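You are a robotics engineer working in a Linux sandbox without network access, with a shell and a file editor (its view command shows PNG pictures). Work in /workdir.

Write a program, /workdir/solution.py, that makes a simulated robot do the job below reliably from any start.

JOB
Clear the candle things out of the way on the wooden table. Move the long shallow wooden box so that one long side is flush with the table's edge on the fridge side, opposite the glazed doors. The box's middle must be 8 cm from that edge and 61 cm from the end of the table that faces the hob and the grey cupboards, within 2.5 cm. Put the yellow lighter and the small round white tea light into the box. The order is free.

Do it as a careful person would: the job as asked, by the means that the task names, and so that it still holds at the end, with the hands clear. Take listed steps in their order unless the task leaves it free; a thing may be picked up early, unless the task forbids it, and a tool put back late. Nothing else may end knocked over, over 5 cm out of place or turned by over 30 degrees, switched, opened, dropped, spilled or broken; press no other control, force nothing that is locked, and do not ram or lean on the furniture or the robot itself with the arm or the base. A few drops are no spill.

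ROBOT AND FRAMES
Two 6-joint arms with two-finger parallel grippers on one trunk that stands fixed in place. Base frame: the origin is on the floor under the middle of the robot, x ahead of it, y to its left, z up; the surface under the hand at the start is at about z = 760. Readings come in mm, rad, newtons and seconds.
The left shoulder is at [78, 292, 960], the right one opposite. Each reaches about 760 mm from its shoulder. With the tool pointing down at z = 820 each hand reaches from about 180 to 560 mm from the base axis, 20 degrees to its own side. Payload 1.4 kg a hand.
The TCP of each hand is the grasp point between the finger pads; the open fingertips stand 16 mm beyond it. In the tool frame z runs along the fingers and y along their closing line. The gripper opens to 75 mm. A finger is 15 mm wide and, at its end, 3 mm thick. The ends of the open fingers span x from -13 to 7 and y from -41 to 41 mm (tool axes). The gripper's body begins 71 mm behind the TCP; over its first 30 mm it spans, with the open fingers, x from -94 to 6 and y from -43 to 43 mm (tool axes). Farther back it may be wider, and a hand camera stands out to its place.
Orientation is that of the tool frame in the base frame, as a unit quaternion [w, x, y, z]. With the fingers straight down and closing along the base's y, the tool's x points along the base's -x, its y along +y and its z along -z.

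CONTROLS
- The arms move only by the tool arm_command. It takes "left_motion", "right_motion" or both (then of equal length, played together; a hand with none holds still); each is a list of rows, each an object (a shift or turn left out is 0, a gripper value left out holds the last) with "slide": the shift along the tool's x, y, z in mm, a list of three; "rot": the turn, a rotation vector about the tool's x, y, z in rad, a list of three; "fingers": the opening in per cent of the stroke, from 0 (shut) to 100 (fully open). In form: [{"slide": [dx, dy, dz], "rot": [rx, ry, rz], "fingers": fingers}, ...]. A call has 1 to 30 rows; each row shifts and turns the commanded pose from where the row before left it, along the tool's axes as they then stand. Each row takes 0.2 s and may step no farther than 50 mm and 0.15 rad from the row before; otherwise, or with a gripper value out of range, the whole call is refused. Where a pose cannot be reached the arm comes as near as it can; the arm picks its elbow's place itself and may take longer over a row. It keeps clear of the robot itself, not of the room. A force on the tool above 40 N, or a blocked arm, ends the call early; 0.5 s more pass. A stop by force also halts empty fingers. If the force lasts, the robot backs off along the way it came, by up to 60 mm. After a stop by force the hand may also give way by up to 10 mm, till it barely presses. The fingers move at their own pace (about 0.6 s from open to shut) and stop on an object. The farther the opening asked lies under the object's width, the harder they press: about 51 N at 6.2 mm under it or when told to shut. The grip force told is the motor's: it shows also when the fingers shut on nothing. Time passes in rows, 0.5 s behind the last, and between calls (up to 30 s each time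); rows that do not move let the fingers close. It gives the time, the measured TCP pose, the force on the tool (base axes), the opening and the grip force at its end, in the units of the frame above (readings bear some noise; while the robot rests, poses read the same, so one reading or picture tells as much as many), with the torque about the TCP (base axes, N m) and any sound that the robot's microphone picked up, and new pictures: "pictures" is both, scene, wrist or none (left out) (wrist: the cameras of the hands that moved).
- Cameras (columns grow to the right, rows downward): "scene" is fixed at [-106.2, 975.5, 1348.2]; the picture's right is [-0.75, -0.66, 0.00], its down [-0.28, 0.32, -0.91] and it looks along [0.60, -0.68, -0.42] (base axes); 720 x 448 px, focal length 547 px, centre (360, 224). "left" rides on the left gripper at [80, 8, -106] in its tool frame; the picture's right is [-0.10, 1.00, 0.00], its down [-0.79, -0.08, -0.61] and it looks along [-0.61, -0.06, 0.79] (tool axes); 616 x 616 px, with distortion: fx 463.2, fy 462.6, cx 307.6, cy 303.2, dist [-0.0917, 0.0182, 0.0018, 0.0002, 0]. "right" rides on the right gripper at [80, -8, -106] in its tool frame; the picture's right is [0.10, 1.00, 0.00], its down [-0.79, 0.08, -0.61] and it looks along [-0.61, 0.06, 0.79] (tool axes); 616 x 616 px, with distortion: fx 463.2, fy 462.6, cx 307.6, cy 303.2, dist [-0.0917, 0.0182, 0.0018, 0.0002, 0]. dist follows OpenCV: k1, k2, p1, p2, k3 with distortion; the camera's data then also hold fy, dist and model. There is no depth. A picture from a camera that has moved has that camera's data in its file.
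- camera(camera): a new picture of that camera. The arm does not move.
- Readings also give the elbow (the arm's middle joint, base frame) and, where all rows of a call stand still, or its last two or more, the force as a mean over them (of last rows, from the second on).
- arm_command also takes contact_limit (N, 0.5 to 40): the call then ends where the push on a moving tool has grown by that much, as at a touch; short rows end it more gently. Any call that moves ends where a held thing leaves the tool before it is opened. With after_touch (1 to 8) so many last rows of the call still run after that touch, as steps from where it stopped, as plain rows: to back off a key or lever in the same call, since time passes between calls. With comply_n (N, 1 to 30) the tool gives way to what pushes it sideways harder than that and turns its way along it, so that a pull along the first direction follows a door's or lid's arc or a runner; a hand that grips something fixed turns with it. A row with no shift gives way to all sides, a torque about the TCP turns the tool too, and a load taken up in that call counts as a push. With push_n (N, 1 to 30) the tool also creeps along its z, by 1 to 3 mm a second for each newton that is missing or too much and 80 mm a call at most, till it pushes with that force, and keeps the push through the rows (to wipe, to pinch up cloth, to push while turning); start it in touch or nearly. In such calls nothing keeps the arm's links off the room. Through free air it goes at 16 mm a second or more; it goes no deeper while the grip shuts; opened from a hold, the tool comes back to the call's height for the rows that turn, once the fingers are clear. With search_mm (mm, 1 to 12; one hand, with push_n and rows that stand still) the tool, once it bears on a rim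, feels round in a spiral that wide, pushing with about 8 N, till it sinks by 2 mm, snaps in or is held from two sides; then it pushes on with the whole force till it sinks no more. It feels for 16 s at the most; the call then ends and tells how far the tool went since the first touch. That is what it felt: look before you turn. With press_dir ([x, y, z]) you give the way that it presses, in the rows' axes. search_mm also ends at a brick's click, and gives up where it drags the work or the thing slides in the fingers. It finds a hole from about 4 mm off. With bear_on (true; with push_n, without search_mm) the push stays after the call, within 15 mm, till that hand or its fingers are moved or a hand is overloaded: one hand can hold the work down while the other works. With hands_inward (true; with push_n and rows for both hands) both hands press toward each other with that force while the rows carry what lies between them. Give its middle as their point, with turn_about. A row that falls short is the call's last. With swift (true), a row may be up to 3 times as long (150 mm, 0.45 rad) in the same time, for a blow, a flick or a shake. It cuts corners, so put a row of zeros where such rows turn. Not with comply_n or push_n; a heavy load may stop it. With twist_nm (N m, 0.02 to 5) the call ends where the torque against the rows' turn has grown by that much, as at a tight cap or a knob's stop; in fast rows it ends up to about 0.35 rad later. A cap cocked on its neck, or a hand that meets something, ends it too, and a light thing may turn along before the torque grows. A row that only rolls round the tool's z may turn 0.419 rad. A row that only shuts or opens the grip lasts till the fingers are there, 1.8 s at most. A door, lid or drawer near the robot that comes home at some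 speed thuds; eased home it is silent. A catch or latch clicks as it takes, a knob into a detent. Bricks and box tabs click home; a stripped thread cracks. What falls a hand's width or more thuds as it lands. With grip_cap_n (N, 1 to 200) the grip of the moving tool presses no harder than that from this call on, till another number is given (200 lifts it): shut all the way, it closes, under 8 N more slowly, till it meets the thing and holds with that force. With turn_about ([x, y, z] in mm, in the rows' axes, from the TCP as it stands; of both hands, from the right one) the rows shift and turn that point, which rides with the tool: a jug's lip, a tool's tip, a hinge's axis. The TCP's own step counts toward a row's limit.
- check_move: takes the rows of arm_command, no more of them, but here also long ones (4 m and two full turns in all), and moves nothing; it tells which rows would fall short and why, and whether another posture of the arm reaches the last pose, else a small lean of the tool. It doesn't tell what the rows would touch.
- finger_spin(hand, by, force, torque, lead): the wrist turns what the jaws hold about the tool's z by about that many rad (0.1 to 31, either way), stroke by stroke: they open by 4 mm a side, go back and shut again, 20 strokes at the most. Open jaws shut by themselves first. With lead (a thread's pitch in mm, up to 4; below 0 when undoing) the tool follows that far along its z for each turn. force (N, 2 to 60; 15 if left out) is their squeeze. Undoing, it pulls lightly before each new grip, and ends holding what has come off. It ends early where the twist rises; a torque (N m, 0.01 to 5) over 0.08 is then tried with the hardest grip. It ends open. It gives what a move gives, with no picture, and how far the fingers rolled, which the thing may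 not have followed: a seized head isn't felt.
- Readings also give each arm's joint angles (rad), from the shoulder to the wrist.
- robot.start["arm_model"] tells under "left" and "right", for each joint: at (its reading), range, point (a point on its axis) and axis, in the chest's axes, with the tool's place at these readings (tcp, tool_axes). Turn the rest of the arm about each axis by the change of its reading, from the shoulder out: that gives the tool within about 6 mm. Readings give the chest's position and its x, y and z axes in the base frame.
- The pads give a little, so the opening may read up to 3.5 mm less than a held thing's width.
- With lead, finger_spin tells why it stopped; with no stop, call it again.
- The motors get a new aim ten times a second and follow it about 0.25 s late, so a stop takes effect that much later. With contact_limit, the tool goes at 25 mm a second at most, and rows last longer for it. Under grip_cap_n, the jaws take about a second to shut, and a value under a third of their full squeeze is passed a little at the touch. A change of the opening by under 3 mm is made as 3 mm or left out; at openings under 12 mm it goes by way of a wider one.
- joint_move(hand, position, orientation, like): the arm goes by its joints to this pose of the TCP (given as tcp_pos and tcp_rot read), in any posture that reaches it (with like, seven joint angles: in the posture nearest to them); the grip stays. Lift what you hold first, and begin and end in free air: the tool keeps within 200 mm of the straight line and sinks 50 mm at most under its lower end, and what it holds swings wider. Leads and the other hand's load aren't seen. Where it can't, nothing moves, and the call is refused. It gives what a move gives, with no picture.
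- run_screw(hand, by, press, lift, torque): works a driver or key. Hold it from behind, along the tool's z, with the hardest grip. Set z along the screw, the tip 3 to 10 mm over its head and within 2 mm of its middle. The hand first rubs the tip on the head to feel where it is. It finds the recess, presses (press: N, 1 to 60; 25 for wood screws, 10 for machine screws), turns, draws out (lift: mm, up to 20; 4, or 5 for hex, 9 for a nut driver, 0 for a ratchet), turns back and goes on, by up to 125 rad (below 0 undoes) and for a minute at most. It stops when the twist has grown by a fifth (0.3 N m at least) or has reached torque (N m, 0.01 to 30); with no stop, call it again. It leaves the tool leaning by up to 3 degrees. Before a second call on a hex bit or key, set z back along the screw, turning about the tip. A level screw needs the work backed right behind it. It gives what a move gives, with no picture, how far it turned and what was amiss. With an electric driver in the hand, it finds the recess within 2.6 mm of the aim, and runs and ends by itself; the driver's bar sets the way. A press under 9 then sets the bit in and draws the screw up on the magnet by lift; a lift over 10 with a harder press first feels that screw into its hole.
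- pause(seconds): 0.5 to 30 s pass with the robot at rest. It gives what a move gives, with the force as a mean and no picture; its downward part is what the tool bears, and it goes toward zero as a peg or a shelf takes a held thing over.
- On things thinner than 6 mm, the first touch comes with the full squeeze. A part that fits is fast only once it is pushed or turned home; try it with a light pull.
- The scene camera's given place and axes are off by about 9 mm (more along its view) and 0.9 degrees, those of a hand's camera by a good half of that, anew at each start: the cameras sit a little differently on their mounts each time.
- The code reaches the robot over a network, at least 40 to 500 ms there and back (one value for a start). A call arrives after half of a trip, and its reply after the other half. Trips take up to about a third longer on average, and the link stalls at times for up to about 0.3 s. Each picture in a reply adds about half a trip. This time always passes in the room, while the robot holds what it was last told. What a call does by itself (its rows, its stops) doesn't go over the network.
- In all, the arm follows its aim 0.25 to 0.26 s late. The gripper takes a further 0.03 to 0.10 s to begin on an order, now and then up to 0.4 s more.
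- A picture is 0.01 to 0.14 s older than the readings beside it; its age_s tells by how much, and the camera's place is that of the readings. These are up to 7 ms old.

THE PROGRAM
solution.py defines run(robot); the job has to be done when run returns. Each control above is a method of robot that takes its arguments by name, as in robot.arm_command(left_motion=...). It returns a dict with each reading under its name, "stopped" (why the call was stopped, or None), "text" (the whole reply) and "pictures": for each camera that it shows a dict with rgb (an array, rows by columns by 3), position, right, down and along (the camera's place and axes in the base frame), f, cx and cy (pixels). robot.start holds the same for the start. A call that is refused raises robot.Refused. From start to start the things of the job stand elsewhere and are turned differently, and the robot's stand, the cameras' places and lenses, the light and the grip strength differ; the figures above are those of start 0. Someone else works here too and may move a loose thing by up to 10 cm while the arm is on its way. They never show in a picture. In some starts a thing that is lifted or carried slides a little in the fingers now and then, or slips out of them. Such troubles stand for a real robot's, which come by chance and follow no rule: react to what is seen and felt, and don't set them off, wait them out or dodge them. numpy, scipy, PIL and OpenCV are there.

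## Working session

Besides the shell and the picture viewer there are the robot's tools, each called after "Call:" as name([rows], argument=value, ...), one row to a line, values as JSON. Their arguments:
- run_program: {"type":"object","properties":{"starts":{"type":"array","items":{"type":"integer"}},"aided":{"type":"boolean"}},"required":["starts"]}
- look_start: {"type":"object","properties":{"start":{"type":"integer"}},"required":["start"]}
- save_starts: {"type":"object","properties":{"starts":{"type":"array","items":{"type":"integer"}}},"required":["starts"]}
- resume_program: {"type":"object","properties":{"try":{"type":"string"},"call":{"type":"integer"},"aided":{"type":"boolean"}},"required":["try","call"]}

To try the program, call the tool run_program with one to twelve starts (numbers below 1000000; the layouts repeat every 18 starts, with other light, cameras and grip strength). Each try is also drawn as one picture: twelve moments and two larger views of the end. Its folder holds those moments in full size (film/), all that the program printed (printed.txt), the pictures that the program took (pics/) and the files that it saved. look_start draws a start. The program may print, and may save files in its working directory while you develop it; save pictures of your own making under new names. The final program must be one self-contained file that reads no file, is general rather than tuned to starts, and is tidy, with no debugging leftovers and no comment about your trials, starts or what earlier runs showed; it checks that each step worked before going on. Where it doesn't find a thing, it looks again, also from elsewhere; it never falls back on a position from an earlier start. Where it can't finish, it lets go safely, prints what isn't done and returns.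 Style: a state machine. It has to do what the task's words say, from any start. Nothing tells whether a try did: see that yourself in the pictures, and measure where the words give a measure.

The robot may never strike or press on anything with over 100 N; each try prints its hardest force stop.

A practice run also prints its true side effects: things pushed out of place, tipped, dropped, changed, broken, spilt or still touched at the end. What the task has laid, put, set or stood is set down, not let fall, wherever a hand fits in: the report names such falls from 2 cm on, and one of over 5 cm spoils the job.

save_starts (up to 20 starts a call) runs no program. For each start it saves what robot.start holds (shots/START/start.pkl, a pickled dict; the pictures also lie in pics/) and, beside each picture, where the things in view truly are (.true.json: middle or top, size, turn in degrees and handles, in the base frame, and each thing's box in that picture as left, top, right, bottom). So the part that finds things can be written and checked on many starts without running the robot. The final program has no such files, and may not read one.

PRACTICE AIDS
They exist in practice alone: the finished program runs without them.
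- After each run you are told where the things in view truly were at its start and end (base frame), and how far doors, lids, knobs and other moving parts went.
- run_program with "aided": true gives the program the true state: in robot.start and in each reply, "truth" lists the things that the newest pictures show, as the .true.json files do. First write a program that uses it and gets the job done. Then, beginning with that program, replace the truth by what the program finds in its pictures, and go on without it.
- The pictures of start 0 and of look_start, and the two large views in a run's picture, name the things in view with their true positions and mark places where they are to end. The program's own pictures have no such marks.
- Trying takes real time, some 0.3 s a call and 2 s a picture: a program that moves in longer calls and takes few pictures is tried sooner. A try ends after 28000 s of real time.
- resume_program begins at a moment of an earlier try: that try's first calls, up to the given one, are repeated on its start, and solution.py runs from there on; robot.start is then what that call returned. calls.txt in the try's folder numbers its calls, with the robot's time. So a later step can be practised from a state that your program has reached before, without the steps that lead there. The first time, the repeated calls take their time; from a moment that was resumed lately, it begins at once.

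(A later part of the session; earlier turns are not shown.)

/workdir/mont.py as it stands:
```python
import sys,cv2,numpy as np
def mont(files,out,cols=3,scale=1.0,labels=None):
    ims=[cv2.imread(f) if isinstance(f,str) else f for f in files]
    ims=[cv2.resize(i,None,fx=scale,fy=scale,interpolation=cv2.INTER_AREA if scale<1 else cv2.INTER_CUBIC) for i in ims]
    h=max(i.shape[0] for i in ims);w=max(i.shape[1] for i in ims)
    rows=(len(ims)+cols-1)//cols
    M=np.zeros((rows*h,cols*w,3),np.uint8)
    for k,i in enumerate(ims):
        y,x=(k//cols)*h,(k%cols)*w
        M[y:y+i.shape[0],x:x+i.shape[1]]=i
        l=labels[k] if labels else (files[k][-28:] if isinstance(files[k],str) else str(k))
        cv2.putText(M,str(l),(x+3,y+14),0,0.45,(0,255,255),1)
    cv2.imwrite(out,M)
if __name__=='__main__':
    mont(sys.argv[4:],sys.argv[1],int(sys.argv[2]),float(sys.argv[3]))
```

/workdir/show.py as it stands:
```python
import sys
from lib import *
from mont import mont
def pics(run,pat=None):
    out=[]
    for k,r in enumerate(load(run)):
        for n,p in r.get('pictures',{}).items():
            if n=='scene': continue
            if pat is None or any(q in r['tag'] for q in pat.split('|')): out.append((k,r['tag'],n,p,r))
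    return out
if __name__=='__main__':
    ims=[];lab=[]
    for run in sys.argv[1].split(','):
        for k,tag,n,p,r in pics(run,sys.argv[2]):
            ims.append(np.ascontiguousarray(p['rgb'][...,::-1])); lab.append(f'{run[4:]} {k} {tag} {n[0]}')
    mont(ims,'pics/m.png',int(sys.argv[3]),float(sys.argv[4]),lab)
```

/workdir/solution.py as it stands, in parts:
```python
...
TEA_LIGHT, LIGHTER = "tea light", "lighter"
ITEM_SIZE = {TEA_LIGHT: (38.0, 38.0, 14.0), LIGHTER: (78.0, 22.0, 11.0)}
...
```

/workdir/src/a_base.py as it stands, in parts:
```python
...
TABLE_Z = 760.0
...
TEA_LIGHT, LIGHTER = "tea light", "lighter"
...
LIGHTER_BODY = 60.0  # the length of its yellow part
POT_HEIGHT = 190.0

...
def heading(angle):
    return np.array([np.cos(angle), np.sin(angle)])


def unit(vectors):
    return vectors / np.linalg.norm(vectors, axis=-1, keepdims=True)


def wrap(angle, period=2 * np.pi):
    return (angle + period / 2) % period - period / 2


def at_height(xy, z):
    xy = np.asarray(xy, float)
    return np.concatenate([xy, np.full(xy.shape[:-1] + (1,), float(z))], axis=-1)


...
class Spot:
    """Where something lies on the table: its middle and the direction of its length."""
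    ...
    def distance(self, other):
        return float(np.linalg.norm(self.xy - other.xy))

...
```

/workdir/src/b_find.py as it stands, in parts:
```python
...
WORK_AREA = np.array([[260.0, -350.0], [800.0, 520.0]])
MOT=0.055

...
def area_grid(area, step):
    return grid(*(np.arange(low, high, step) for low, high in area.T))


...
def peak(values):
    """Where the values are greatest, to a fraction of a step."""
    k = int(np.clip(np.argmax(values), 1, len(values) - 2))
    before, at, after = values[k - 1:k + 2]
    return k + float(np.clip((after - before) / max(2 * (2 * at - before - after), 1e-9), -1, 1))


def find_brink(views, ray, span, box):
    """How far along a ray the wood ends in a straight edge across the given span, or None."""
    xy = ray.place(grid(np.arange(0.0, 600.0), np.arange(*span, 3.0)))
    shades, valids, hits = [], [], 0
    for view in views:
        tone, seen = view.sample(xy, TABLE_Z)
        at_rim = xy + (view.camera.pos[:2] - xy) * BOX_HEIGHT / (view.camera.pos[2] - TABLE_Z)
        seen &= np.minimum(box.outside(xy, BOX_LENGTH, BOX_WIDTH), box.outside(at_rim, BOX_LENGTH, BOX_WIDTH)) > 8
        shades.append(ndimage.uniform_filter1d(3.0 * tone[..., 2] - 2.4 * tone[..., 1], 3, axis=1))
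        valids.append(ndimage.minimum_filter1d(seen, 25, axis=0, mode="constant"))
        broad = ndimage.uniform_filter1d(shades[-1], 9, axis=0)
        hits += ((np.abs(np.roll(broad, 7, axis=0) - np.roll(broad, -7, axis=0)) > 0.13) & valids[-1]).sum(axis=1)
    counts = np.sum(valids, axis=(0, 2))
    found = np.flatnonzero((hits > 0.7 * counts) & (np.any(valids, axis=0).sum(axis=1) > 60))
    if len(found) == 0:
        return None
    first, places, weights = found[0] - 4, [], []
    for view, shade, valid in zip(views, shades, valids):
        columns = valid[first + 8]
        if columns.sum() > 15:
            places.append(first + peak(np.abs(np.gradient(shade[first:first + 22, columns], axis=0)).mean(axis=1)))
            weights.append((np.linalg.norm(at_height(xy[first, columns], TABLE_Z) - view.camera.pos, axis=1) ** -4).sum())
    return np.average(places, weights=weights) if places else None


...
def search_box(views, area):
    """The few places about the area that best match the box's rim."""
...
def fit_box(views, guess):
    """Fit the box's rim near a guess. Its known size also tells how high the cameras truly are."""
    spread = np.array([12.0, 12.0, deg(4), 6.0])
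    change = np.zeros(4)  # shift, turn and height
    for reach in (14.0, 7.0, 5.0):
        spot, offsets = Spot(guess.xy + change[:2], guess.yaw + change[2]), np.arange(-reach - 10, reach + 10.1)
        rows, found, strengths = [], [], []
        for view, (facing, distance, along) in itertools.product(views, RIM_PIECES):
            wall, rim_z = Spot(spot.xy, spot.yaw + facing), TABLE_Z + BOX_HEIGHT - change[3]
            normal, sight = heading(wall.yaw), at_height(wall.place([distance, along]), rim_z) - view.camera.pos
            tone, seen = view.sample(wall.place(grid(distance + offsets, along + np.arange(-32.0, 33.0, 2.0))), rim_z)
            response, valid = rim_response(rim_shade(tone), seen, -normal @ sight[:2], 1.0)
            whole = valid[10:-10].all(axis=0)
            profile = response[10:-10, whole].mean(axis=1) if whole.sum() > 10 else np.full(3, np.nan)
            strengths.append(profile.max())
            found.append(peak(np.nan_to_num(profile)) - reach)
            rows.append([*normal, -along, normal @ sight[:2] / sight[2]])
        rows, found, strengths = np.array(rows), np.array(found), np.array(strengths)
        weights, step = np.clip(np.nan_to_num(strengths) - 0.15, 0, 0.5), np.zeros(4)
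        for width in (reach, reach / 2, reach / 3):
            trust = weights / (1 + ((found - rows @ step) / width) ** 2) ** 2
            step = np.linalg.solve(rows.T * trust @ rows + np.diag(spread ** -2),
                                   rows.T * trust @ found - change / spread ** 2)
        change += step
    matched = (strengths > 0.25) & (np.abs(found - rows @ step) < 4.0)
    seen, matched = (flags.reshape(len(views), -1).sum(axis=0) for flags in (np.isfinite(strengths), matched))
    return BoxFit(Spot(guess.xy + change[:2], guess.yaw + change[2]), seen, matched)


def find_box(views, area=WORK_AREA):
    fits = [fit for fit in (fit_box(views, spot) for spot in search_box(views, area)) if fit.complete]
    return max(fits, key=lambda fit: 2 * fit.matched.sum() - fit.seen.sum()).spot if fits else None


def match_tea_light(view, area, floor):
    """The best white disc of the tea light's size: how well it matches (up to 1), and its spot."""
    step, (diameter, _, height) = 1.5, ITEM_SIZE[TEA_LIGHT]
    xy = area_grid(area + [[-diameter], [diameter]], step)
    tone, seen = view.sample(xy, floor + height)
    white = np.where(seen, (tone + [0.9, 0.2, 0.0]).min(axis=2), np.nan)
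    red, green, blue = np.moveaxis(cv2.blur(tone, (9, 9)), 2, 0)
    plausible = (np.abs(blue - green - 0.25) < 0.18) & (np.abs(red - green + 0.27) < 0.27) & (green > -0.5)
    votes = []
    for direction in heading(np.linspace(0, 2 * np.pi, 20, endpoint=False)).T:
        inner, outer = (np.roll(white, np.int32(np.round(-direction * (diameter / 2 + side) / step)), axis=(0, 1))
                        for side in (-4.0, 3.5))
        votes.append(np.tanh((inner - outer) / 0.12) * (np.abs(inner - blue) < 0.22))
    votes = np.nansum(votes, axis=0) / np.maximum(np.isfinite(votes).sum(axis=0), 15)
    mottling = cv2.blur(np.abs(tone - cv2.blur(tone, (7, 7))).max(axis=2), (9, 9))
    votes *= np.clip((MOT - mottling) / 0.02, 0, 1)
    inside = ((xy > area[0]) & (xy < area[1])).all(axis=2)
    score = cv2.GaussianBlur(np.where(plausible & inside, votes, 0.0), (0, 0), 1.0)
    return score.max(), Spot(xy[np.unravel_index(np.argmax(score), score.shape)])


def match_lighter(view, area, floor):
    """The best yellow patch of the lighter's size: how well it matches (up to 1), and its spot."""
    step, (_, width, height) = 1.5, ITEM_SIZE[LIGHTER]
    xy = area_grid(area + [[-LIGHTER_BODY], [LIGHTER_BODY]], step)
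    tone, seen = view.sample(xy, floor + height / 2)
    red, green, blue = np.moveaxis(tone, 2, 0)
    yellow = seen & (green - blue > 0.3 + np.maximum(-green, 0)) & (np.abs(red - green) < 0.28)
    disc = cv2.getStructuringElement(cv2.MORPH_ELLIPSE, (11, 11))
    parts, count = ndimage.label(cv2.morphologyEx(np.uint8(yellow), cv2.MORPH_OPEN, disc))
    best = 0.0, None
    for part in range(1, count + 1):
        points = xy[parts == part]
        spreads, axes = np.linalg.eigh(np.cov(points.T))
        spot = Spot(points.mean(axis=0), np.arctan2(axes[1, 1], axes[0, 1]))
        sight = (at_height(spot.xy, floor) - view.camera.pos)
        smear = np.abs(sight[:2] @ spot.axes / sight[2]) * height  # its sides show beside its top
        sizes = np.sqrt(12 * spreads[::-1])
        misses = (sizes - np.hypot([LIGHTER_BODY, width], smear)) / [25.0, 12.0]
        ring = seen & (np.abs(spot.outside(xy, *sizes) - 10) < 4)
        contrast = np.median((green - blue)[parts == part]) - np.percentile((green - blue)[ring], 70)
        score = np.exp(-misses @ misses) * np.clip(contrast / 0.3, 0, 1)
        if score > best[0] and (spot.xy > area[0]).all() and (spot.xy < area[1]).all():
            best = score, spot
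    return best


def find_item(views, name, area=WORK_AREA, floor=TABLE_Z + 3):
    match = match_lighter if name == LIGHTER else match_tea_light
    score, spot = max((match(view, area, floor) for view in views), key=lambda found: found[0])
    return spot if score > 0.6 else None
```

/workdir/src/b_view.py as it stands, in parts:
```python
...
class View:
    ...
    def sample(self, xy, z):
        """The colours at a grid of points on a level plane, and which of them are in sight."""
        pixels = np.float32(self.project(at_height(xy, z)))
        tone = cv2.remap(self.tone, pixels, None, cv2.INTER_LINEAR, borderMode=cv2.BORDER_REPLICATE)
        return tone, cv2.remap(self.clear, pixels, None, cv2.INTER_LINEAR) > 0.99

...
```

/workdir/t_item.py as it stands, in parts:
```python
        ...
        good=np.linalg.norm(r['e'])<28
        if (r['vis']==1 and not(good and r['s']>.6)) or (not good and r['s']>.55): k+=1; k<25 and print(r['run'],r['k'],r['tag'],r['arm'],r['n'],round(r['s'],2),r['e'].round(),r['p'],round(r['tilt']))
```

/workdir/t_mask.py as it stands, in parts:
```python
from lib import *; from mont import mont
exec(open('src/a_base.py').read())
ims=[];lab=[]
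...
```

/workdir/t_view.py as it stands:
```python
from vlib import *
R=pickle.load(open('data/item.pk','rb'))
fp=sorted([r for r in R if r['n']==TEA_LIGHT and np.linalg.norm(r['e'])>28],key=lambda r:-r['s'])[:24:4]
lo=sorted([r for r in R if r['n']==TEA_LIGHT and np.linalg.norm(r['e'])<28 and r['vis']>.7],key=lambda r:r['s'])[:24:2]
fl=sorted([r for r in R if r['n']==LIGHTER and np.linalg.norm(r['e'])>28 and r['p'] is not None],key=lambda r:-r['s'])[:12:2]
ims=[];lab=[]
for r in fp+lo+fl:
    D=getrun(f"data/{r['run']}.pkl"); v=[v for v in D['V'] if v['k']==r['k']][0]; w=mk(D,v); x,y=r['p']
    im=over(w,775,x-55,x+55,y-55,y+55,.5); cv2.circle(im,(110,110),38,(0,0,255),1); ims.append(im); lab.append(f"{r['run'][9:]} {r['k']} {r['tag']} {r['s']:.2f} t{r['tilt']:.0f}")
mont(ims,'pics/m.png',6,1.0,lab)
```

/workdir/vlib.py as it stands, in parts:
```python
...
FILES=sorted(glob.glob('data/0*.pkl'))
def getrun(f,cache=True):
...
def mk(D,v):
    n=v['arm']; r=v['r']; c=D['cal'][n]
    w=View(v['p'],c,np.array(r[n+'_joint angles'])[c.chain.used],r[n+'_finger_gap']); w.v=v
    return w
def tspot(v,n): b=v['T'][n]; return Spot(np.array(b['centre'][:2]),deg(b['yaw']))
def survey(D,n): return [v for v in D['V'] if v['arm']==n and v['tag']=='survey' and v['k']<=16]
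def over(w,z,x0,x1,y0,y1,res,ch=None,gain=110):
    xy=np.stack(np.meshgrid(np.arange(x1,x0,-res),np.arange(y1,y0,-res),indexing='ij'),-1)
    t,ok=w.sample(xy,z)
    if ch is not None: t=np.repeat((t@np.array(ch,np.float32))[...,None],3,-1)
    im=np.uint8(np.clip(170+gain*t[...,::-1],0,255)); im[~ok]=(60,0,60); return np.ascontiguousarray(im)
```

```bash
cd /workdir && python - <<'E'
s=open('src/b_find.py').read()
a=s.index("def match_tea_light"); b=s.index("def match_lighter")
s=s[:a]+'''def match_tea_light(view, area, floor):
    """The best white disc of the tea light's size: how well it matches (up to 1), and its spot."""
    step, (diameter, _, height) = 1.5, ITEM_SIZE[TEA_LIGHT]
    xy = area_grid(area + [[-diameter], [diameter]], step)
    tone, seen = view.sample(xy, floor + height)
    smooth = cv2.medianBlur(tone, 5)  # without the wick
    colour = cv2.blur(smooth, (7, 7))
    white = np.where(seen, (tone + [0.9, 0.2, 0.0]).min(axis=2), np.nan)
    votes = []
    for direction in heading(np.linspace(0, 2 * np.pi, 20, endpoint=False)).T:
        inner, outer = (np.int32(np.round(-direction * (diameter / 2 + side) / step)) for side in (-5.0, 3.0))
        contrast = np.roll(white, inner, axis=(0, 1)) - np.roll(white, outer, axis=(0, 1))
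        unevenness = np.linalg.norm(np.roll(smooth, inner, axis=(0, 1)) - colour, axis=2)
        votes.append(np.tanh(contrast / 0.12) * np.exp(-(unevenness / UNE) ** 2))
    votes = np.nansum(votes, axis=0) / np.maximum(np.isfinite(votes).sum(axis=0), 15)
    red, green, blue = np.moveaxis(colour, 2, 0)
    plausible = (np.abs(blue - green - 0.25) < 0.18) & (np.abs(red - green + 0.27) < 0.27) & (green > -0.5)
    inside = ((xy > area[0]) & (xy < area[1])).all(axis=2)
    score = cv2.GaussianBlur(np.where(plausible & inside, votes, 0.0), (0, 0), 1.0)
    return score.max(), Spot(xy[np.unravel_index(np.argmax(score), score.shape)])


'''+s[b:]
s=s.replace("MOT=0.055","UNE=float(os.environ.get('UNE',.25))")
open('src/b_find.py','w').write(s)
E
sed -i 's/k<25 and print/k<0 and print/; s/\[r for r in ok if r\[.s.\]>.6\]/[r for r in ok if r["s"]>.3]/' t_item.py
for u in .18 .25 .35; do UNE=$u python t_item.py | grep ^tea; done
```

```text
tea light survey visible 42 found 42 true s [0.8  0.86 0.9 ] false s [0.47 0.48 0.5  0.58] err [-1.5   1.85] [3.46 4.55] yaw 0 t 0.18
tea light check visible 62 found 62 true s [0.91 0.92 0.94] false s [0.47 0.48 0.52 0.52] err [2.62 4.  ] [1.85 6.21] yaw 0 t 0.18
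tea light look visible 18 found 17 true s [0.58 0.75 0.81] false s [] err [ 2.75 -3.67] [1.82 2.75] yaw 0 t 0.01
tea light hover visible 32 found 15 true s [0.31 0.35 0.56] false s [0.34] err [ 3.98 -5.72] [2.48 4.98] yaw 0 t 0.01
tea light down visible 13 found 1 true s [0.25 0.3  0.39] false s [0.25 0.45] err [ 6.14 -3.41] [7.22 7.7 ] yaw 0 t 0.01
tea light survey visible 42 found 42 true s [0.83 0.91 0.94] false s [0.53 0.54 0.54 0.63] err [-1.56  1.85] [3.49 4.55] yaw 0 t 0.17
tea light check visible 62 found 62 true s [0.95 0.95 0.96] false s [0.5  0.51 0.55 0.55] err [2.6  4.05] [1.87 6.18] yaw 0 t 0.17
tea light look visible 18 found 18 true s [0.63 0.85 0.88] false s [] err [ 2.33 -3.75] [1.75 2.8 ] yaw 0 t 0.01
tea light hover visible 32 found 16 true s [0.43 0.46 0.69] false s [0.4] err [ 3.91 -5.77] [2.09 5.  ] yaw 0 t 0.01
tea light down visible 13 found 1 true s [0.37 0.37 0.45] false s [0.29 0.5 ] err [ 5.79 -4.07] [6.41 6.88] yaw 0 t 0.01
tea light survey visible 42 found 42 true s [0.85 0.93 0.96] false s [0.61 0.61 0.61 0.66] err [-1.65  1.79] [3.49 4.52] yaw 0 t 0.17
tea light check visible 62 found 62 true s [0.97 0.97 0.98] false s [0.53 0.56 0.56 0.57] err [2.6  4.07] [1.87 6.19] yaw 0 t 0.17
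tea light look visible 18 found 18 true s [0.7  0.91 0.93] false s [] err [ 2.25 -3.67] [1.75 2.75] yaw 0 t 0.01
tea light hover visible 32 found 25 true s [0.47 0.55 0.74] false s [] err [ 4.06 -5.78] [2.37 5.08] yaw 0 t 0.01
tea light down visible 13 found 4 true s [0.43 0.48 0.55] false s [0.33 0.54] err [ 3.64 -5.57] [2.17 5.39] yaw 0 t 0.01
```

```bash
cd /workdir && python - <<'E'
s=open('src/b_find.py').read()
s=s.replace('''    votes = []
    for direction in heading(np.linspace(0, 2 * np.pi, 20, endpoint=False)).T:
''','''    sights = unit(view.camera.pos - at_height(xy, floor + height))[..., :2]
    votes, weights = 0.0, 0.0
    for direction in heading(np.linspace(0, 2 * np.pi, 20, endpoint=False)).T:
''')
s=s.replace('''        votes.append(np.tanh(contrast / 0.12) * np.exp(-(unevenness / UNE) ** 2))
    votes = np.nansum(votes, axis=0) / np.maximum(np.isfinite(votes).sum(axis=0), 15)
''','''        weight = np.isfinite(contrast) * (1 + KK * sights @ direction)  # glare on the table dims the far outline
        votes += weight * np.tanh(np.nan_to_num(contrast) / 0.12) * np.exp(-(unevenness / 0.3) ** 2)
        weights += weight
    votes /= np.maximum(weights, 15)
''')
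s=s.replace("UNE=float(os.environ.get('UNE',.25))","KK=float(os.environ.get('KK',1))")
open('src/b_find.py','w').write(s)
E
for u in 0 .5 1; do KK=$u python t_item.py | grep ^tea; done; python t_view.py
```

```text
tea light survey visible 42 found 42 true s [0.84 0.92 0.95] false s [0.57 0.58 0.58 0.65] err [-1.59  1.79] [3.53 4.52] yaw 0 t 0.19
tea light check visible 62 found 62 true s [0.96 0.96 0.97] false s [0.52 0.53 0.56 0.56] err [2.6  4.05] [1.87 6.18] yaw 0 t 0.19
tea light look visible 18 found 18 true s [0.67 0.88 0.91] false s [] err [ 2.33 -3.75] [1.75 2.8 ] yaw 0 t 0.01
tea light hover visible 32 found 22 true s [0.46 0.51 0.73] false s [0.43] err [ 4.09 -5.82] [2.34 5.15] yaw 0 t 0.01
tea light down visible 13 found 3 true s [0.4  0.44 0.5 ] false s [0.31 0.53] err [ 3.43 -5.68] [2.3  5.38] yaw 0 t 0.01
tea light survey visible 42 found 42 true s [0.86 0.93 0.95] false s [0.62 0.64 0.64 0.64] err [-1.41  1.82] [3.52 4.45] yaw 0 t 0.2
tea light check visible 62 found 62 true s [0.96 0.96 0.97] false s [0.55 0.55 0.58 0.59] err [2.65 4.1 ] [1.86 6.5 ] yaw 0 t 0.2
tea light look visible 18 found 18 true s [0.75 0.89 0.92] false s [] err [ 2.42 -3.92] [1.74 3.01] yaw 0 t 0.01
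tea light hover visible 32 found 23 true s [0.5  0.53 0.77] false s [0.49] err [ 3.41 -5.45] [2.07 4.78] yaw 0 t 0.01
tea light down visible 13 found 3 true s [0.47 0.48 0.52] false s [0.34 0.54] err [ 3.   -5.25] [2.12 4.93] yaw 0 t 0.01
tea light survey visible 42 found 42 true s [0.89 0.94 0.96] false s [0.67 0.67 0.69 0.71] err [-1.04  1.85] [3.61 3.95] yaw 0 t 0.19
tea light check visible 62 found 62 true s [0.96 0.97 0.97] false s [0.6  0.6  0.62 0.62] err [2.67 4.05] [1.84 6.64] yaw 0 t 0.19
tea light look visible 18 found 18 true s [0.84 0.9  0.93] false s [] err [ 2.42 -4.  ] [1.74 3.08] yaw 0 t 0.01
tea light hover visible 32 found 24 true s [0.5  0.55 0.79] false s [0.55] err [ 3.5  -5.23] [3.63 5.31] yaw 0 t 0.01
tea light down visible 13 found 4 true s [0.38 0.5  0.56] false s [0.55] err [ 4.1 -4.2] [4.97 5.4 ] yaw 0 t 0.01
```

View /workdir/pics/m.png

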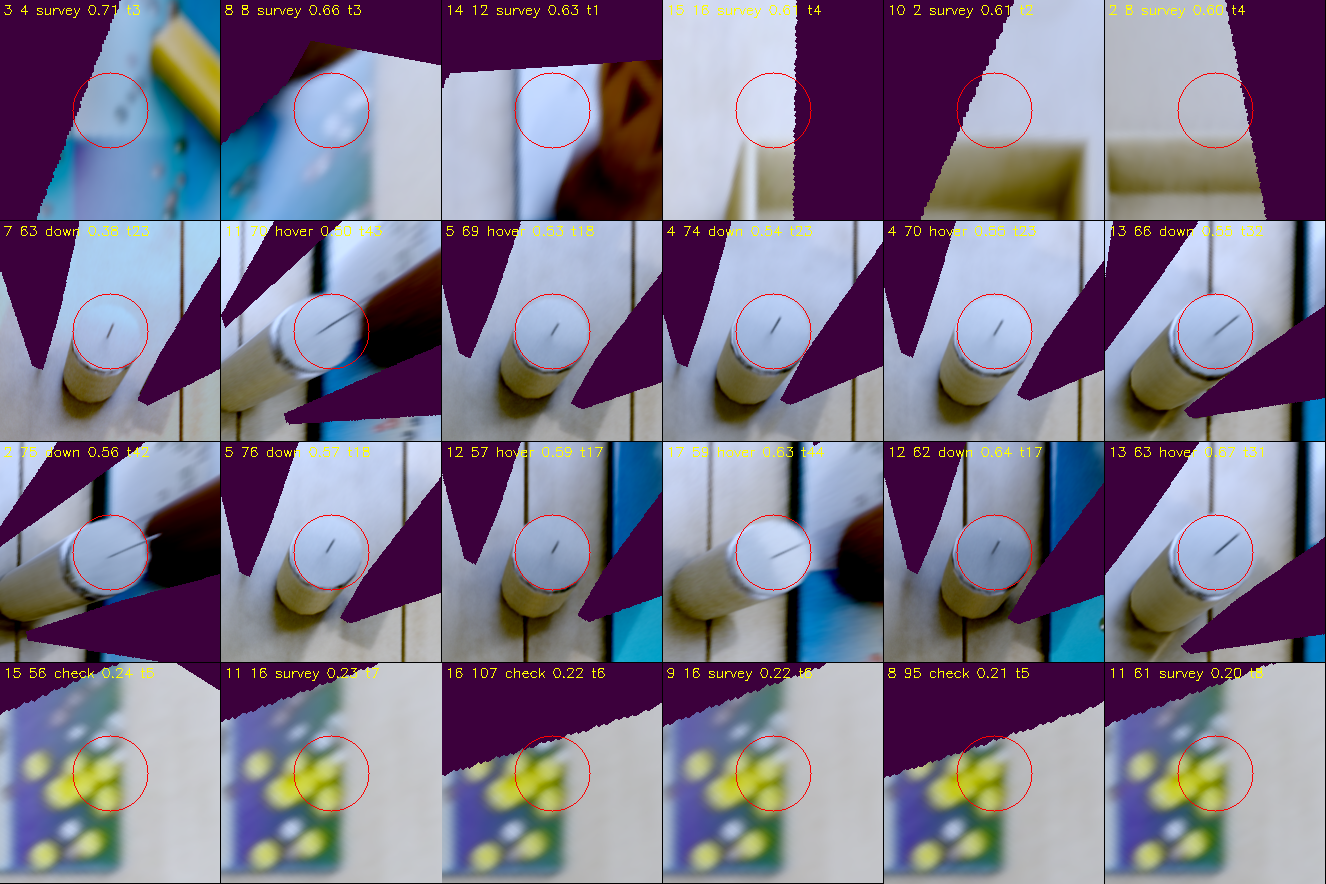

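```bash
cd /workdir && python - <<'E'
s=open('src/b_find.py').read()
s=s.replace("KK * sights","0.5 * sights").replace("\nKK=float(os.environ.get('KK',1))","").replace("np.maximum(weights, 15)","np.maximum(weights, 16)")
a=s.index("def find_item")
s=s[:a]+'''def find_item(views, name, area=WORK_AREA, floor=TABLE_Z + 3, least=0.75):
    match = match_lighter if name == LIGHTER else match_tea_light
    score, spot = max((match(view, area, floor) for view in views), key=lambda found: found[0])
    return spot if score > least else None


def agreed_mask(views, xy, z, has_colour):
    """The points of a level grid that have a colour in every picture which shows them."""
    samples = [view.sample(xy, z) for view in views]
    seen = np.array([seen for _, seen in samples])
    coloured = np.array([has_colour(*np.moveaxis(tone, 2, 0)) for tone, _ in samples])
    return (seen & coloured).any(axis=0) & (coloured | ~seen).all(axis=0)


def find_pots(views):
    """The middles and radii of the round terracotta pots."""
    step = 3.0
    xy = area_grid(WORK_AREA, step)
    mask = agreed_mask(views, xy, POT_BELLY_Z, lambda red, green, blue: (red - green > 0.25) & (green < -0.5))
    room = step * ndimage.distance_transform_edt(ndimage.binary_fill_holes(ndimage.binary_closing(mask, iterations=2)))
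    pots = []
    while room.max() > 25:
        radius, middle = room.max(), xy[room > room.max() - 3]
        middle = middle[np.linalg.norm(middle - xy[room == radius][0], axis=1) < 40].mean(axis=0)
        pots.append((middle, radius))
        room[np.linalg.norm(xy - middle, axis=2) < radius + 30] = 0
    return pots


def find_mat(views):
    """Points on the outline of the blue glass mat."""
    xy = area_grid(WORK_AREA, 3.0)
    blue_parts = 0
    for view in views:
        tone, seen = view.sample(xy, TABLE_Z + MAT_HEIGHT)
        blue_parts += ndimage.binary_opening(seen & (tone[..., 2] - tone[..., 0] > 0.6) & (tone[..., 0] < -0.3))
    parts, count = ndimage.label(ndimage.binary_closing(blue_parts > 0, iterations=5))
    if count == 0:
        return np.empty((0, 2))
    hull = cv2.convexHull(np.float32(xy[parts == np.argmax(np.bincount(parts[parts > 0]))]))[:, 0]
    return np.concatenate([np.linspace(a, b, int(np.linalg.norm(b - a) / 15) + 1, endpoint=False)
                           for a, b in zip(hull, np.roll(hull, -1, axis=0))])
'''
open('src/b_find.py','w').write(s)
s=open('src/a_base.py').read()
s=s.replace("POT_HEIGHT = 190.0","POT_HEIGHT, POT_BELLY_Z = 190.0, TABLE_Z + 55.0\nMAT_HEIGHT = 4.0")
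open('src/a_base.py','w').write(s)
E
cat > t_all.py <<'E'
from vlib import *
from multiprocessing import Pool
def one(f):
    D=getrun(f); L=[mk(D,v) for v in survey(D,'left')]; R=[mk(D,v) for v in survey(D,'right')]; v=L[0].v; t=tspot(v,'seed box'); t0=time.time()
    b=find_box(L); t1=time.time()-t0; s=f[5:-4].ljust(12)
    s+=f" box {b and np.r_[b.xy-t.xy,np.degrees(wrap(b.yaw-t.yaw,np.pi))]} {t1:.1f}s"
    r=find_box(R); s+=f" R {r and r.xy-t.xy}"
    n=find_brink(L,Spot(np.array([450.,250]),np.pi),(-300,300),b or t); e=find_brink(L,Spot(np.array([260.,300]),np.pi/2),(-400,0),b or t)
    s+=f" edge {n and round(450-n-246,1)} end {e and round(300+e-D['ty']-337.3,1)}"
    P=find_pots(L+R); T=[tspot(v,n).xy for n in('jade plant','carved coconut bowl')]
    s+=" pots "+" ".join(f"{min((p-q for q in T),key=np.linalg.norm).round()}r{r:.0f}" for p,r in P)
    m=find_mat(L+R); c=tspot(v,'glass table mat').xy; s+=f" mat {np.r_[m.min(0)-c+[155,117.5],m.max(0)-c-[155,117.5]].round()}"
    return s
if __name__=='__main__':
    with Pool(2) as p: print('\n'.join(p.map(one,FILES)))
E
time python t_all.py
```

```text
009_start2   box [ 3.  -4.   0.1] 2.7s R [1.8 1.1] edge 1.0 end 3.4 pots [-17.   5.]r43 [-5.  2.]r39 mat [ -2.  -2. -18.   6.]
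009_start3   box [ 4.8 -5.8  0.4] 2.7s R [ 3.8 -6.2] edge 0.7 end -4.8 pots [-14.   4.]r45 [20. -0.]r40 mat [ -2.   0. -21.   8.]
009_start4   box [ 0.   2.9 -0.1] 2.5s R [ 4.5 -2.9] edge -1.9 end -304.5 pots [-14.   5.]r44 [2. 4.]r43 mat [ -5.   2. -21.  10.]
009_start5   box None 2.6s R [ 2.9 -7.8] edge 2.2 end -278.0 pots [6. 4.]r46 [-12.   5.]r43 mat [ -2.   0. -21.  14.]
010_start11  box [ 1.8 -1.7  0.1] 2.6s R [-1.4 -8.6] edge 0.2 end -1.0 pots [-13.  -1.]r45 [6. 0.]r42 mat [ -2.   2. -15.   6.]
010_start13  box [-2.3  1.6 -0.1] 2.6s R [-1.  -6.2] edge -2.9 end -354.0 pots [-11.  -1.]r46 [7. 1.]r42 [78. 34.]r26 mat [-2. -4. -6.  4.]
010_start15  box [ 5.  -3.1  0.1] 2.5s R [ 0.1 -0.5] edge -0.5 end -163.2 pots [-12.   5.]r45 [  9. -30.]r43 mat [ -2.   0. -18.  12.]
010_start6   box [ 2.4 -3.6 -0. ] 2.5s R [ 6.  -0.2] edge 0.8 end -1.0 pots [-14.   2.]r45 mat [ -5.   0. -15.   6.]
010_start7   box [ 8.5 -4.6 -0.3] 2.6s R [ -2.8 -13. ] edge 4.7 end -250.4 pots [ 23. -13.]r52 [-14.   6.]r43 mat [ -2.  -2. -21.  16.]
010_start8   box [-0.6  0.3 -0. ] 2.6s R [ 1.9 -2.2] edge -1.8 end 7.9 pots [-12.  -0.]r45 [6. 1.]r42 mat [ -2.  -2. -18.   6.]
010_start9   box [-2.3 -0.1  0. ] 2.6s R [ 3.5 -0.2] edge -2.5 end 5.4 pots [-14.   0.]r45 [-2.  2.]r42 mat [ -2.  -8. -12.   0.]
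011_start10  box [-0.8 -0.9 -0.3] 2.5s R [ -3.1 -10.1] edge -1.1 end -284.9 pots [-12.   3.]r47 [25.  8.]r45 mat [ -2.  -4. -12.   4.]
011_start12  box [ 0.4 -0.8 -0.4] 2.8s R [   0.  -141.1] edge -1.2 end -322.8 pots [-8.  2.]r49 [-10.  10.]r28 mat [-2. -0.  0.  8.]
011_start14  box [ 1.9  0.5 -0.2] 2.7s R [ 1.2 -2. ] edge 0.4 end -356.4 pots [-16.   3.]r44 mat [ -2.  -0. -24.   8.]
011_start16  box [-0.5 -3.1 -0.1] 2.7s R [ 6.  -3.6] edge -1.2 end -334.3 pots [-13.   3.]r47 [2. 1.]r39 mat [ -2.  -4. -18.  -2.]
011_start17  box [ 0.1  0.3 -0.1] 2.7s R [4.7 0.6] edge -0.9 end -353.4 pots [-5.  1.]r51 [6. 3.]r41 mat [-5. -0. -9.  8.]
real	0m37.057s
user	1m11.433s
sys	0m0.600s
```

```bash
cd /workdir && cat > t_dbg.py <<'E'
from vlib import *
for name,arm in(('009_start5','left'),('011_start12','right'),('010_start7','left')):
    D=getrun(f'data/{name}.pkl'); L=[mk(D,v) for v in survey(D,arm)]; t=tspot(L[0].v,'seed box')
    for c in search_box(L,WORK_AREA)+[t]:
        f=fit_box(L,c); print(name,c.xy-t.xy,f.spot.xy-t.xy,np.degrees(wrap(f.spot.yaw-t.yaw,np.pi)).round(1),f.seen,f.matched,f.complete)
ims=[];lab=[]
for name in('009_start4','010_start7','011_start14','010_start8'):
    D=getrun(f'data/{name}.pkl')
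    for v in [v for v in survey(D,'left') if v['k'] in(2,12)]:
        w=mk(D,v)
        for ch in((0,-2.4,3),(0,1,0)):
            ims.append(over(w,760,200,700,250,850,2.,ch,150)); lab.append(f"{name[9:]} {v['k']} {ch}")
mont(ims,'pics/m.png',4,1.0,lab)
E
python t_dbg.py
```

```text
009_start5 [2.5 0.5] [ 4.9 -2.8] 0.1 [3 2 2 3 4 4 4 4 3 4 4 3] [2 1 1 2 3 3 3 2 1 3 3 3] False
009_start5 [-312.5   33. ] [-315.4   35.6] -89.7 [3 4 3 3 0 0 0 0 2 0 1 2] [2 3 3 3 0 0 0 0 0 0 0 1] False
009_start5 [-313.4   -0.6] [-314.    -0.1] -89.3 [3 3 4 3 0 0 0 0 2 0 1 2] [3 3 3 3 0 0 0 0 0 0 0 0] False
009_start5 [-312.   249.7] [-316.   252.9] 89.9 [3 2 2 1 0 0 0 0 1 0 0 2] [3 2 2 1 0 0 0 0 0 0 0 0] False
009_start5 [0. 0.] [ 4.8 -2.9] 0.1 [3 2 2 3 4 4 4 4 3 4 4 3] [2 1 1 2 3 3 3 2 1 3 3 3] False
011_start12 [-231.5 -294.5] [-232.1 -290.4] -89.7 [2 2 2 2 0 0 0 0 1 0 0 1] [2 2 2 2 0 0 0 0 0 0 0 0] False
011_start12 [-233.  -278.3] [-231.7 -282.8] -89.9 [2 2 2 2 0 0 0 0 1 0 0 1] [2 2 2 2 0 0 0 0 0 0 0 0] False
011_start12 [  -1.5 -147. ] [   0.  -141.1] -0.0 [2 3 2 1 2 2 1 1 1 2 1 2] [2 3 1 1 1 2 1 1 0 0 1 2] True
011_start12 [ 710.8 -334.7] [ 712.9 -336.2] 39.7 [0 0 0 0 0 0 1 1 0 0 1 0] [0 0 0 0 0 0 1 1 0 0 1 0] False
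011_start12 [0. 0.] [-0.9 -1.1] 0.9 [1 1 2 2 0 1 1 1 2 1 0 1] [1 1 2 1 0 1 1 1 2 1 0 1] True
010_start7 [-1. -3.] [ 8.5 -4.6] -0.3 [4 5 4 4 3 4 4 3 4 4 4 4] [2 3 3 3 3 3 2 1 3 2 4 4] True
010_start7 [-303.5 -115.5] [-303.6 -116.1] -89.3 [2 3 4 4 0 0 0 0 2 0 0 2] [2 3 4 4 0 0 0 0 0 0 0 0] False
010_start7 [-300.9  156.1] [-305.1  152.3] 89.8 [3 2 2 1 0 0 0 0 1 0 0 2] [3 2 2 1 0 0 0 0 0 0 0 0] False
010_start7 [-309.9 -423.5] [-307.  -424.5] 87.2 [0 0 2 2 0 0 0 0 2 0 0 0] [0 0 2 2 0 0 0 0 1 0 0 0] False
010_start7 [0. 0.] [ 8.6 -4.6] -0.3 [4 5 4 4 3 4 4 3 4 4 4 4] [2 3 3 3 3 3 2 1 3 2 4 4] True
```

View /workdir/pics/m.png

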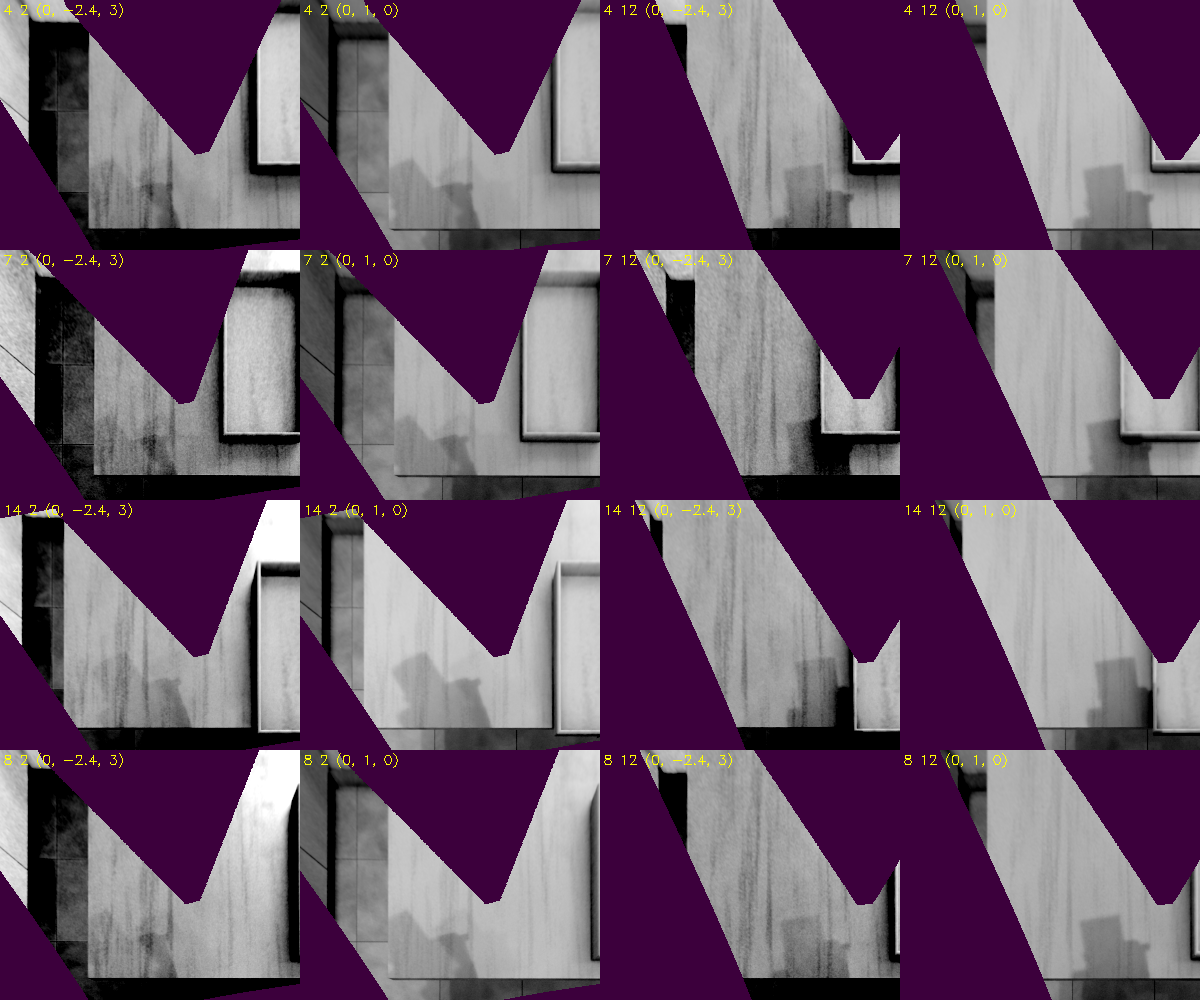

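```bash
cd /workdir && python - <<'E'
s=open('src/b_find.py').read()
s=s.replace("((np.abs(np.roll(broad, 7, axis=0) - np.roll(broad, -7, axis=0)) > 0.13) & valids[-1])","((np.roll(broad, 8, axis=0) - np.roll(broad, -8, axis=0) > 0.27) & valids[-1])")
s=s.replace("peak(np.abs(np.gradient(shade[first:first + 22, columns], axis=0)).mean(axis=1))","peak(-np.gradient(shade[first:first + 24, columns].mean(axis=1)))")
s=s.replace("for reach in (14.0, 7.0, 5.0):","for reach in (14.0, 9.0, 7.0):")
s=s.replace("rows, found, strengths = [], [], []","rows, found, strengths, nearness = [], [], [], []")
s=s.replace('''            rows.append([*normal, -along, normal @ sight[:2] / sight[2]])
''','''            rows.append([*normal, -along, normal @ sight[:2] / sight[2]])
            nearness.append(min(1.0, 400.0 / np.linalg.norm(sight)) ** 4)
''')
s=s.replace("np.clip(np.nan_to_num(strengths) - 0.15, 0, 0.5), np.zeros(4)","np.clip(np.nan_to_num(strengths) - 0.15, 0, 0.5) * nearness, np.zeros(4)")
s=s.replace("(np.abs(found - rows @ step) < 4.0)","(np.abs(found - rows @ step) < 6.0)")
open('src/b_find.py','w').write(s)
E
time python t_all.py | cut -c1-95
cat > t_trk.py <<'E'
from vlib import *
from multiprocessing import Pool
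def one(f):
    D=getrun(f); out=[]; rng=np.random.default_rng(0)
    for v in D['V']:
        tg=v['tag'].split()[0]
        if tg not in('boxlook','boxhover','over','watch','held','check','set'): continue
        w=mk(D,v); t=tspot(v,'seed box')
        g=Spot(t.xy+rng.normal(0,4,2),t.yaw+rng.normal(0,.015)); r=fit_box([w],g)
        fa=[]
        for i in range(12):
            g2=Spot(t.xy+heading(rng.uniform(0,6.3))*rng.uniform(40,100),t.yaw); q=fit_box([w],g2); fa.append(q.agrees and q.spot.distance(g2)<12)
        out.append(dict(run=f[5:-4],k=v['k'],tag=tg+v['arm'][0],e=np.r_[r.spot.xy-t.xy,np.degrees(wrap(r.spot.yaw-t.yaw,np.pi))],ag=r.agrees,co=r.complete,seen=r.seen,m=r.matched,fa=np.mean(fa)))
    return out
if __name__=='__main__':
    with Pool(2) as p: R=sum(p.map(one,FILES),[])
    for tag in sorted({r['tag'] for r in R}):
        Q=[r for r in R if r['tag']==tag]; E=np.array([r['e'] for r in Q if r['ag']])
        print(tag.ljust(10),len(Q),'agrees',sum(r['ag'] for r in Q),'complete',sum(r['co'] for r in Q),'seen',np.percentile([r['seen'].sum() for r in Q],[0,50]),'err',E.mean(0),E.std(0),np.abs(E).max(0),'false',round(np.mean([r['fa'] for r in Q]),2))
    for r in [r for r in R if not r['ag'] and r['tag'][:3]!='set'][:30]: print(r['run'],r['k'],r['tag'],r['e'],''.join('#' if m else '.' if s else '_' for s,m in zip(r['seen'],r['m'])))
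E
python t_trk.py
```

```text
009_start2   box [ 3.  -3.9  0. ] 2.7s R [2.  1.5] edge 1.0 end 3.4 pots [-17.   5.]r43 [-5.  2
009_start3   box [ 4.7 -5.3  0.6] 2.7s R [ 4.8 -0.1] edge 0.7 end -4.7 pots [-14.   4.]r45 [20.
009_start4   box [ 0.3  2.4 -0. ] 2.8s R [ 3.3 -1.1] edge -1.9 end 6.6 pots [-14.   5.]r44 [2. 
009_start5   box [ 5.  -2.7  0.2] 2.8s R [ 3.6 -3.3] edge 2.2 end 2.4 pots [6. 4.]r46 [-12.   5
010_start11  box [ 1.7 -1.7  0. ] 2.6s R [ 0.4 -2.6] edge 0.2 end -1.0 pots [-13.  -1.]r45 [6. 
010_start13  box [-2.5  1.8  0. ] 2.7s R [-0.4 -0.4] edge -2.9 end 6.6 pots [-11.  -1.]r46 [7. 
010_start15  box [ 4.7 -3.3  0.1] 2.6s R [ 0.4 -0.2] edge -0.5 end 1.8 pots [-12.   5.]r45 [  9
010_start6   box [ 2.  -4.4 -0.1] 2.8s R [6.7 0.4] edge 0.8 end -1.0 pots [-14.   2.]r45 mat [ 
010_start7   box [ 8.6 -4.  -0.8] 2.9s R None edge 4.7 end -4.8 pots [ 23. -13.]r52 [-14.   6.]
010_start8   box [-0.5  0.1 -0. ] 2.8s R [ 1.6 -1.5] edge -1.8 end 7.9 pots [-12.  -0.]r45 [6. 
010_start9   box [-1.9 -1.   0.2] 2.6s R [4.6 2.2] edge -2.5 end 5.4 pots [-14.   0.]r45 [-2.  
011_start10  box [-1.  -0.8 -0.3] 2.8s R [-0.1  3.6] edge -1.1 end 2.6 pots [-12.   3.]r47 [25.
011_start12  box [ 0.5 -0.8 -0.3] 2.8s R [  -1.8 -143.1] edge -1.2 end 5.9 pots [-8.  2.]r49 [-
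011_start14  box [ 1.8  0.1 -0.1] 2.8s R [ 1.7 -1.8] edge 0.4 end 6.4 pots [-16.   3.]r44 mat [
011_start16  box [-0.4 -3.2 -0.2] 2.7s R [ 4.7 -0.7] edge -1.2 end 3.1 pots [-13.   3.]r47 [2. 
011_start17  box [ 0.3  0.2 -0.3] 2.6s R [4.3 8.8] edge -0.9 end 1.6 pots [-5.  1.]r51 [6. 3.]r
boxhoverl  23 agrees 22 complete 0 seen [1. 3.] err [-0.1 -3.9 -0.5] [5.1 1.8 0.6] [8.1 7.8 1.6] false 0.11
boxlookl   23 agrees 23 complete 0 seen [4. 6.] err [ 2.2 -2.9 -0.3] [3.8 1.9 0.4] [9.4 7.2 0.8] false 0.14
checkl     48 agrees 46 complete 18 seen [7. 9.] err [0.7 1.5 0. ] [4.5 2.3 0.9] [17.   5.8  4.1] false 0.01
checkr     48 agrees 48 complete 18 seen [7. 9.] err [ 1.7 -3.9 -0.3] [2.  2.3 0.3] [6.6 7.9 0.7] false 0.01
real	0m39.068s
user	1m15.271s
sys	0m0.746s
/workdir/t_trk.py:19: RuntimeWarning: Mean of empty slice.
  print(tag.ljust(10),len(Q),'agrees',sum(r['ag'] for r in Q),'complete',sum(r['co'] for r in Q),'seen',np.percentile([r['seen'].sum() for r in Q],[0,50]),'err',E.mean(0),E.std(0),np.abs(E).max(0),'false',round(np.mean([r['fa'] for r in Q]),2))
numpy/_core/_methods.py:144: RuntimeWarning: invalid value encountered in scalar divide
  ret = ret.dtype.type(ret / rcount)
numpy/_core/_methods.py:222: RuntimeWarning: Degrees of freedom <= 0 for slice
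  ret = _var(a, axis=axis, dtype=dtype, out=out, ddof=ddof,
numpy/_core/_methods.py:180: RuntimeWarning: invalid value encountered in divide
  arrmean = um.true_divide(arrmean, div, out=arrmean,
numpy/_core/_methods.py:214: RuntimeWarning: invalid value encountered in scalar divide
  ret = ret.dtype.type(ret / rcount)
Traceback (most recent call last):
  File "/workdir/t_trk.py", line 19, in <module>
    print(tag.ljust(10),len(Q),'agrees',sum(r['ag'] for r in Q),'complete',sum(r['co'] for r in Q),'seen',np.percentile([r['seen'].sum() for r in Q],[0,50]),'err',E.mean(0),E.std(0),np.abs(E).max(0),'false',round(np.mean([r['fa'] for r in Q]),2))
                                                                                                                                                                                      ~~~~~~~~~~~~~^^^
ValueError: zero-size array to reduction operation maximum which has no identity
```

```bash
cd /workdir && sed -i "s/E=np.array(\[r\['e'\] for r in Q if r\['ag'\]\])/E=np.array([r['e'] for r in Q if r['ag']] or [[0,0,0.]])/; s/r\['tag'\]\[:3\]!='set'/r['tag'][:3] not in('set','hel')/" t_trk.py && python t_trk.py; python show.py 010_start8 'boxlook|boxhover|held|over' 4 0.55
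```

```text
boxhoverl  23 agrees 22 complete 0 seen [1. 3.] err [-0.1 -3.9 -0.5] [5.1 1.8 0.6] [8.1 7.8 1.6] false 0.11
boxlookl   23 agrees 23 complete 0 seen [4. 6.] err [ 2.2 -2.9 -0.3] [3.8 1.9 0.4] [9.4 7.2 0.8] false 0.14
checkl     48 agrees 46 complete 18 seen [7. 9.] err [0.7 1.5 0. ] [4.5 2.3 0.9] [17.   5.8  4.1] false 0.01
checkr     48 agrees 48 complete 18 seen [7. 9.] err [ 1.7 -3.9 -0.3] [2.  2.3 0.3] [6.6 7.9 0.7] false 0.01
heldl      16 agrees 0 complete 0 seen [1. 1.] err [0. 0. 0.] [0. 0. 0.] [0. 0. 0.] false 0.05
heldr      16 agrees 7 complete 2 seen [8. 9.] err [ 1.6 -1.2 -0.3] [2.  3.2 0.2] [4.3 5.5 0.6] false 0.0
overl      13 agrees 11 complete 0 seen [2. 3.] err [-2.  -3.4  0.5] [3.6 5.3 1.2] [ 7.1 11.1  2.7] false 0.04
overr      19 agrees 15 complete 0 seen [2. 4.] err [2.1 1.1 0.1] [5.  3.1 1.2] [14.2  7.2  2.9] false 0.14
setl       13 agrees 7 complete 0 seen [1. 2.] err [ 6.8 -3.   0.9] [3.4 0.3 1.6] [13.1  3.5  3.8] false 0.12
setr       19 agrees 3 complete 0 seen [0. 2.] err [ 0.6 -1.1 -0.4] [0.3 3.8 0.6] [0.9 6.4 1.2] false 0.06
watchl     19 agrees 18 complete 6 seen [7. 9.] err [0.7 1.4 0. ] [4.9 2.3 0.4] [17.4  6.3  0.8] false 0.0
watchr     13 agrees 13 complete 6 seen [8. 9.] err [ 1.5 -2.8 -0.3] [1.7 2.7 0.3] [5.1 6.8 0.7] false 0.01
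009_start3 60 checkl [-14.7  -1.    1.6] ##...___####
009_start3 91 watchl [-14.9  -0.3   1.7] ##.#.___#.##
010_start13 81 overl [-10.1  -4.1  -0.5] ______.#_#__
010_start13 93 checkl [-8.   1.2 -3.9] ####.___.#.#
010_start9 89 overl [  0.8 -12.3   1.8] ______.#_#__
010_start9 129 overr [  8.9 -11.1  -2.8] ____##_____.
011_start10 129 overr [ 9.2 -9.9  0.9] _____#_____.
011_start16 21 boxhoverl [-3.7 -2.3  0.3] #___________
011_start16 132 overr [10.3 -9.8  2.3] ____##_____.
011_start17 123 overr [ 17.9 -15.6   2. ] ##__..___#__
```

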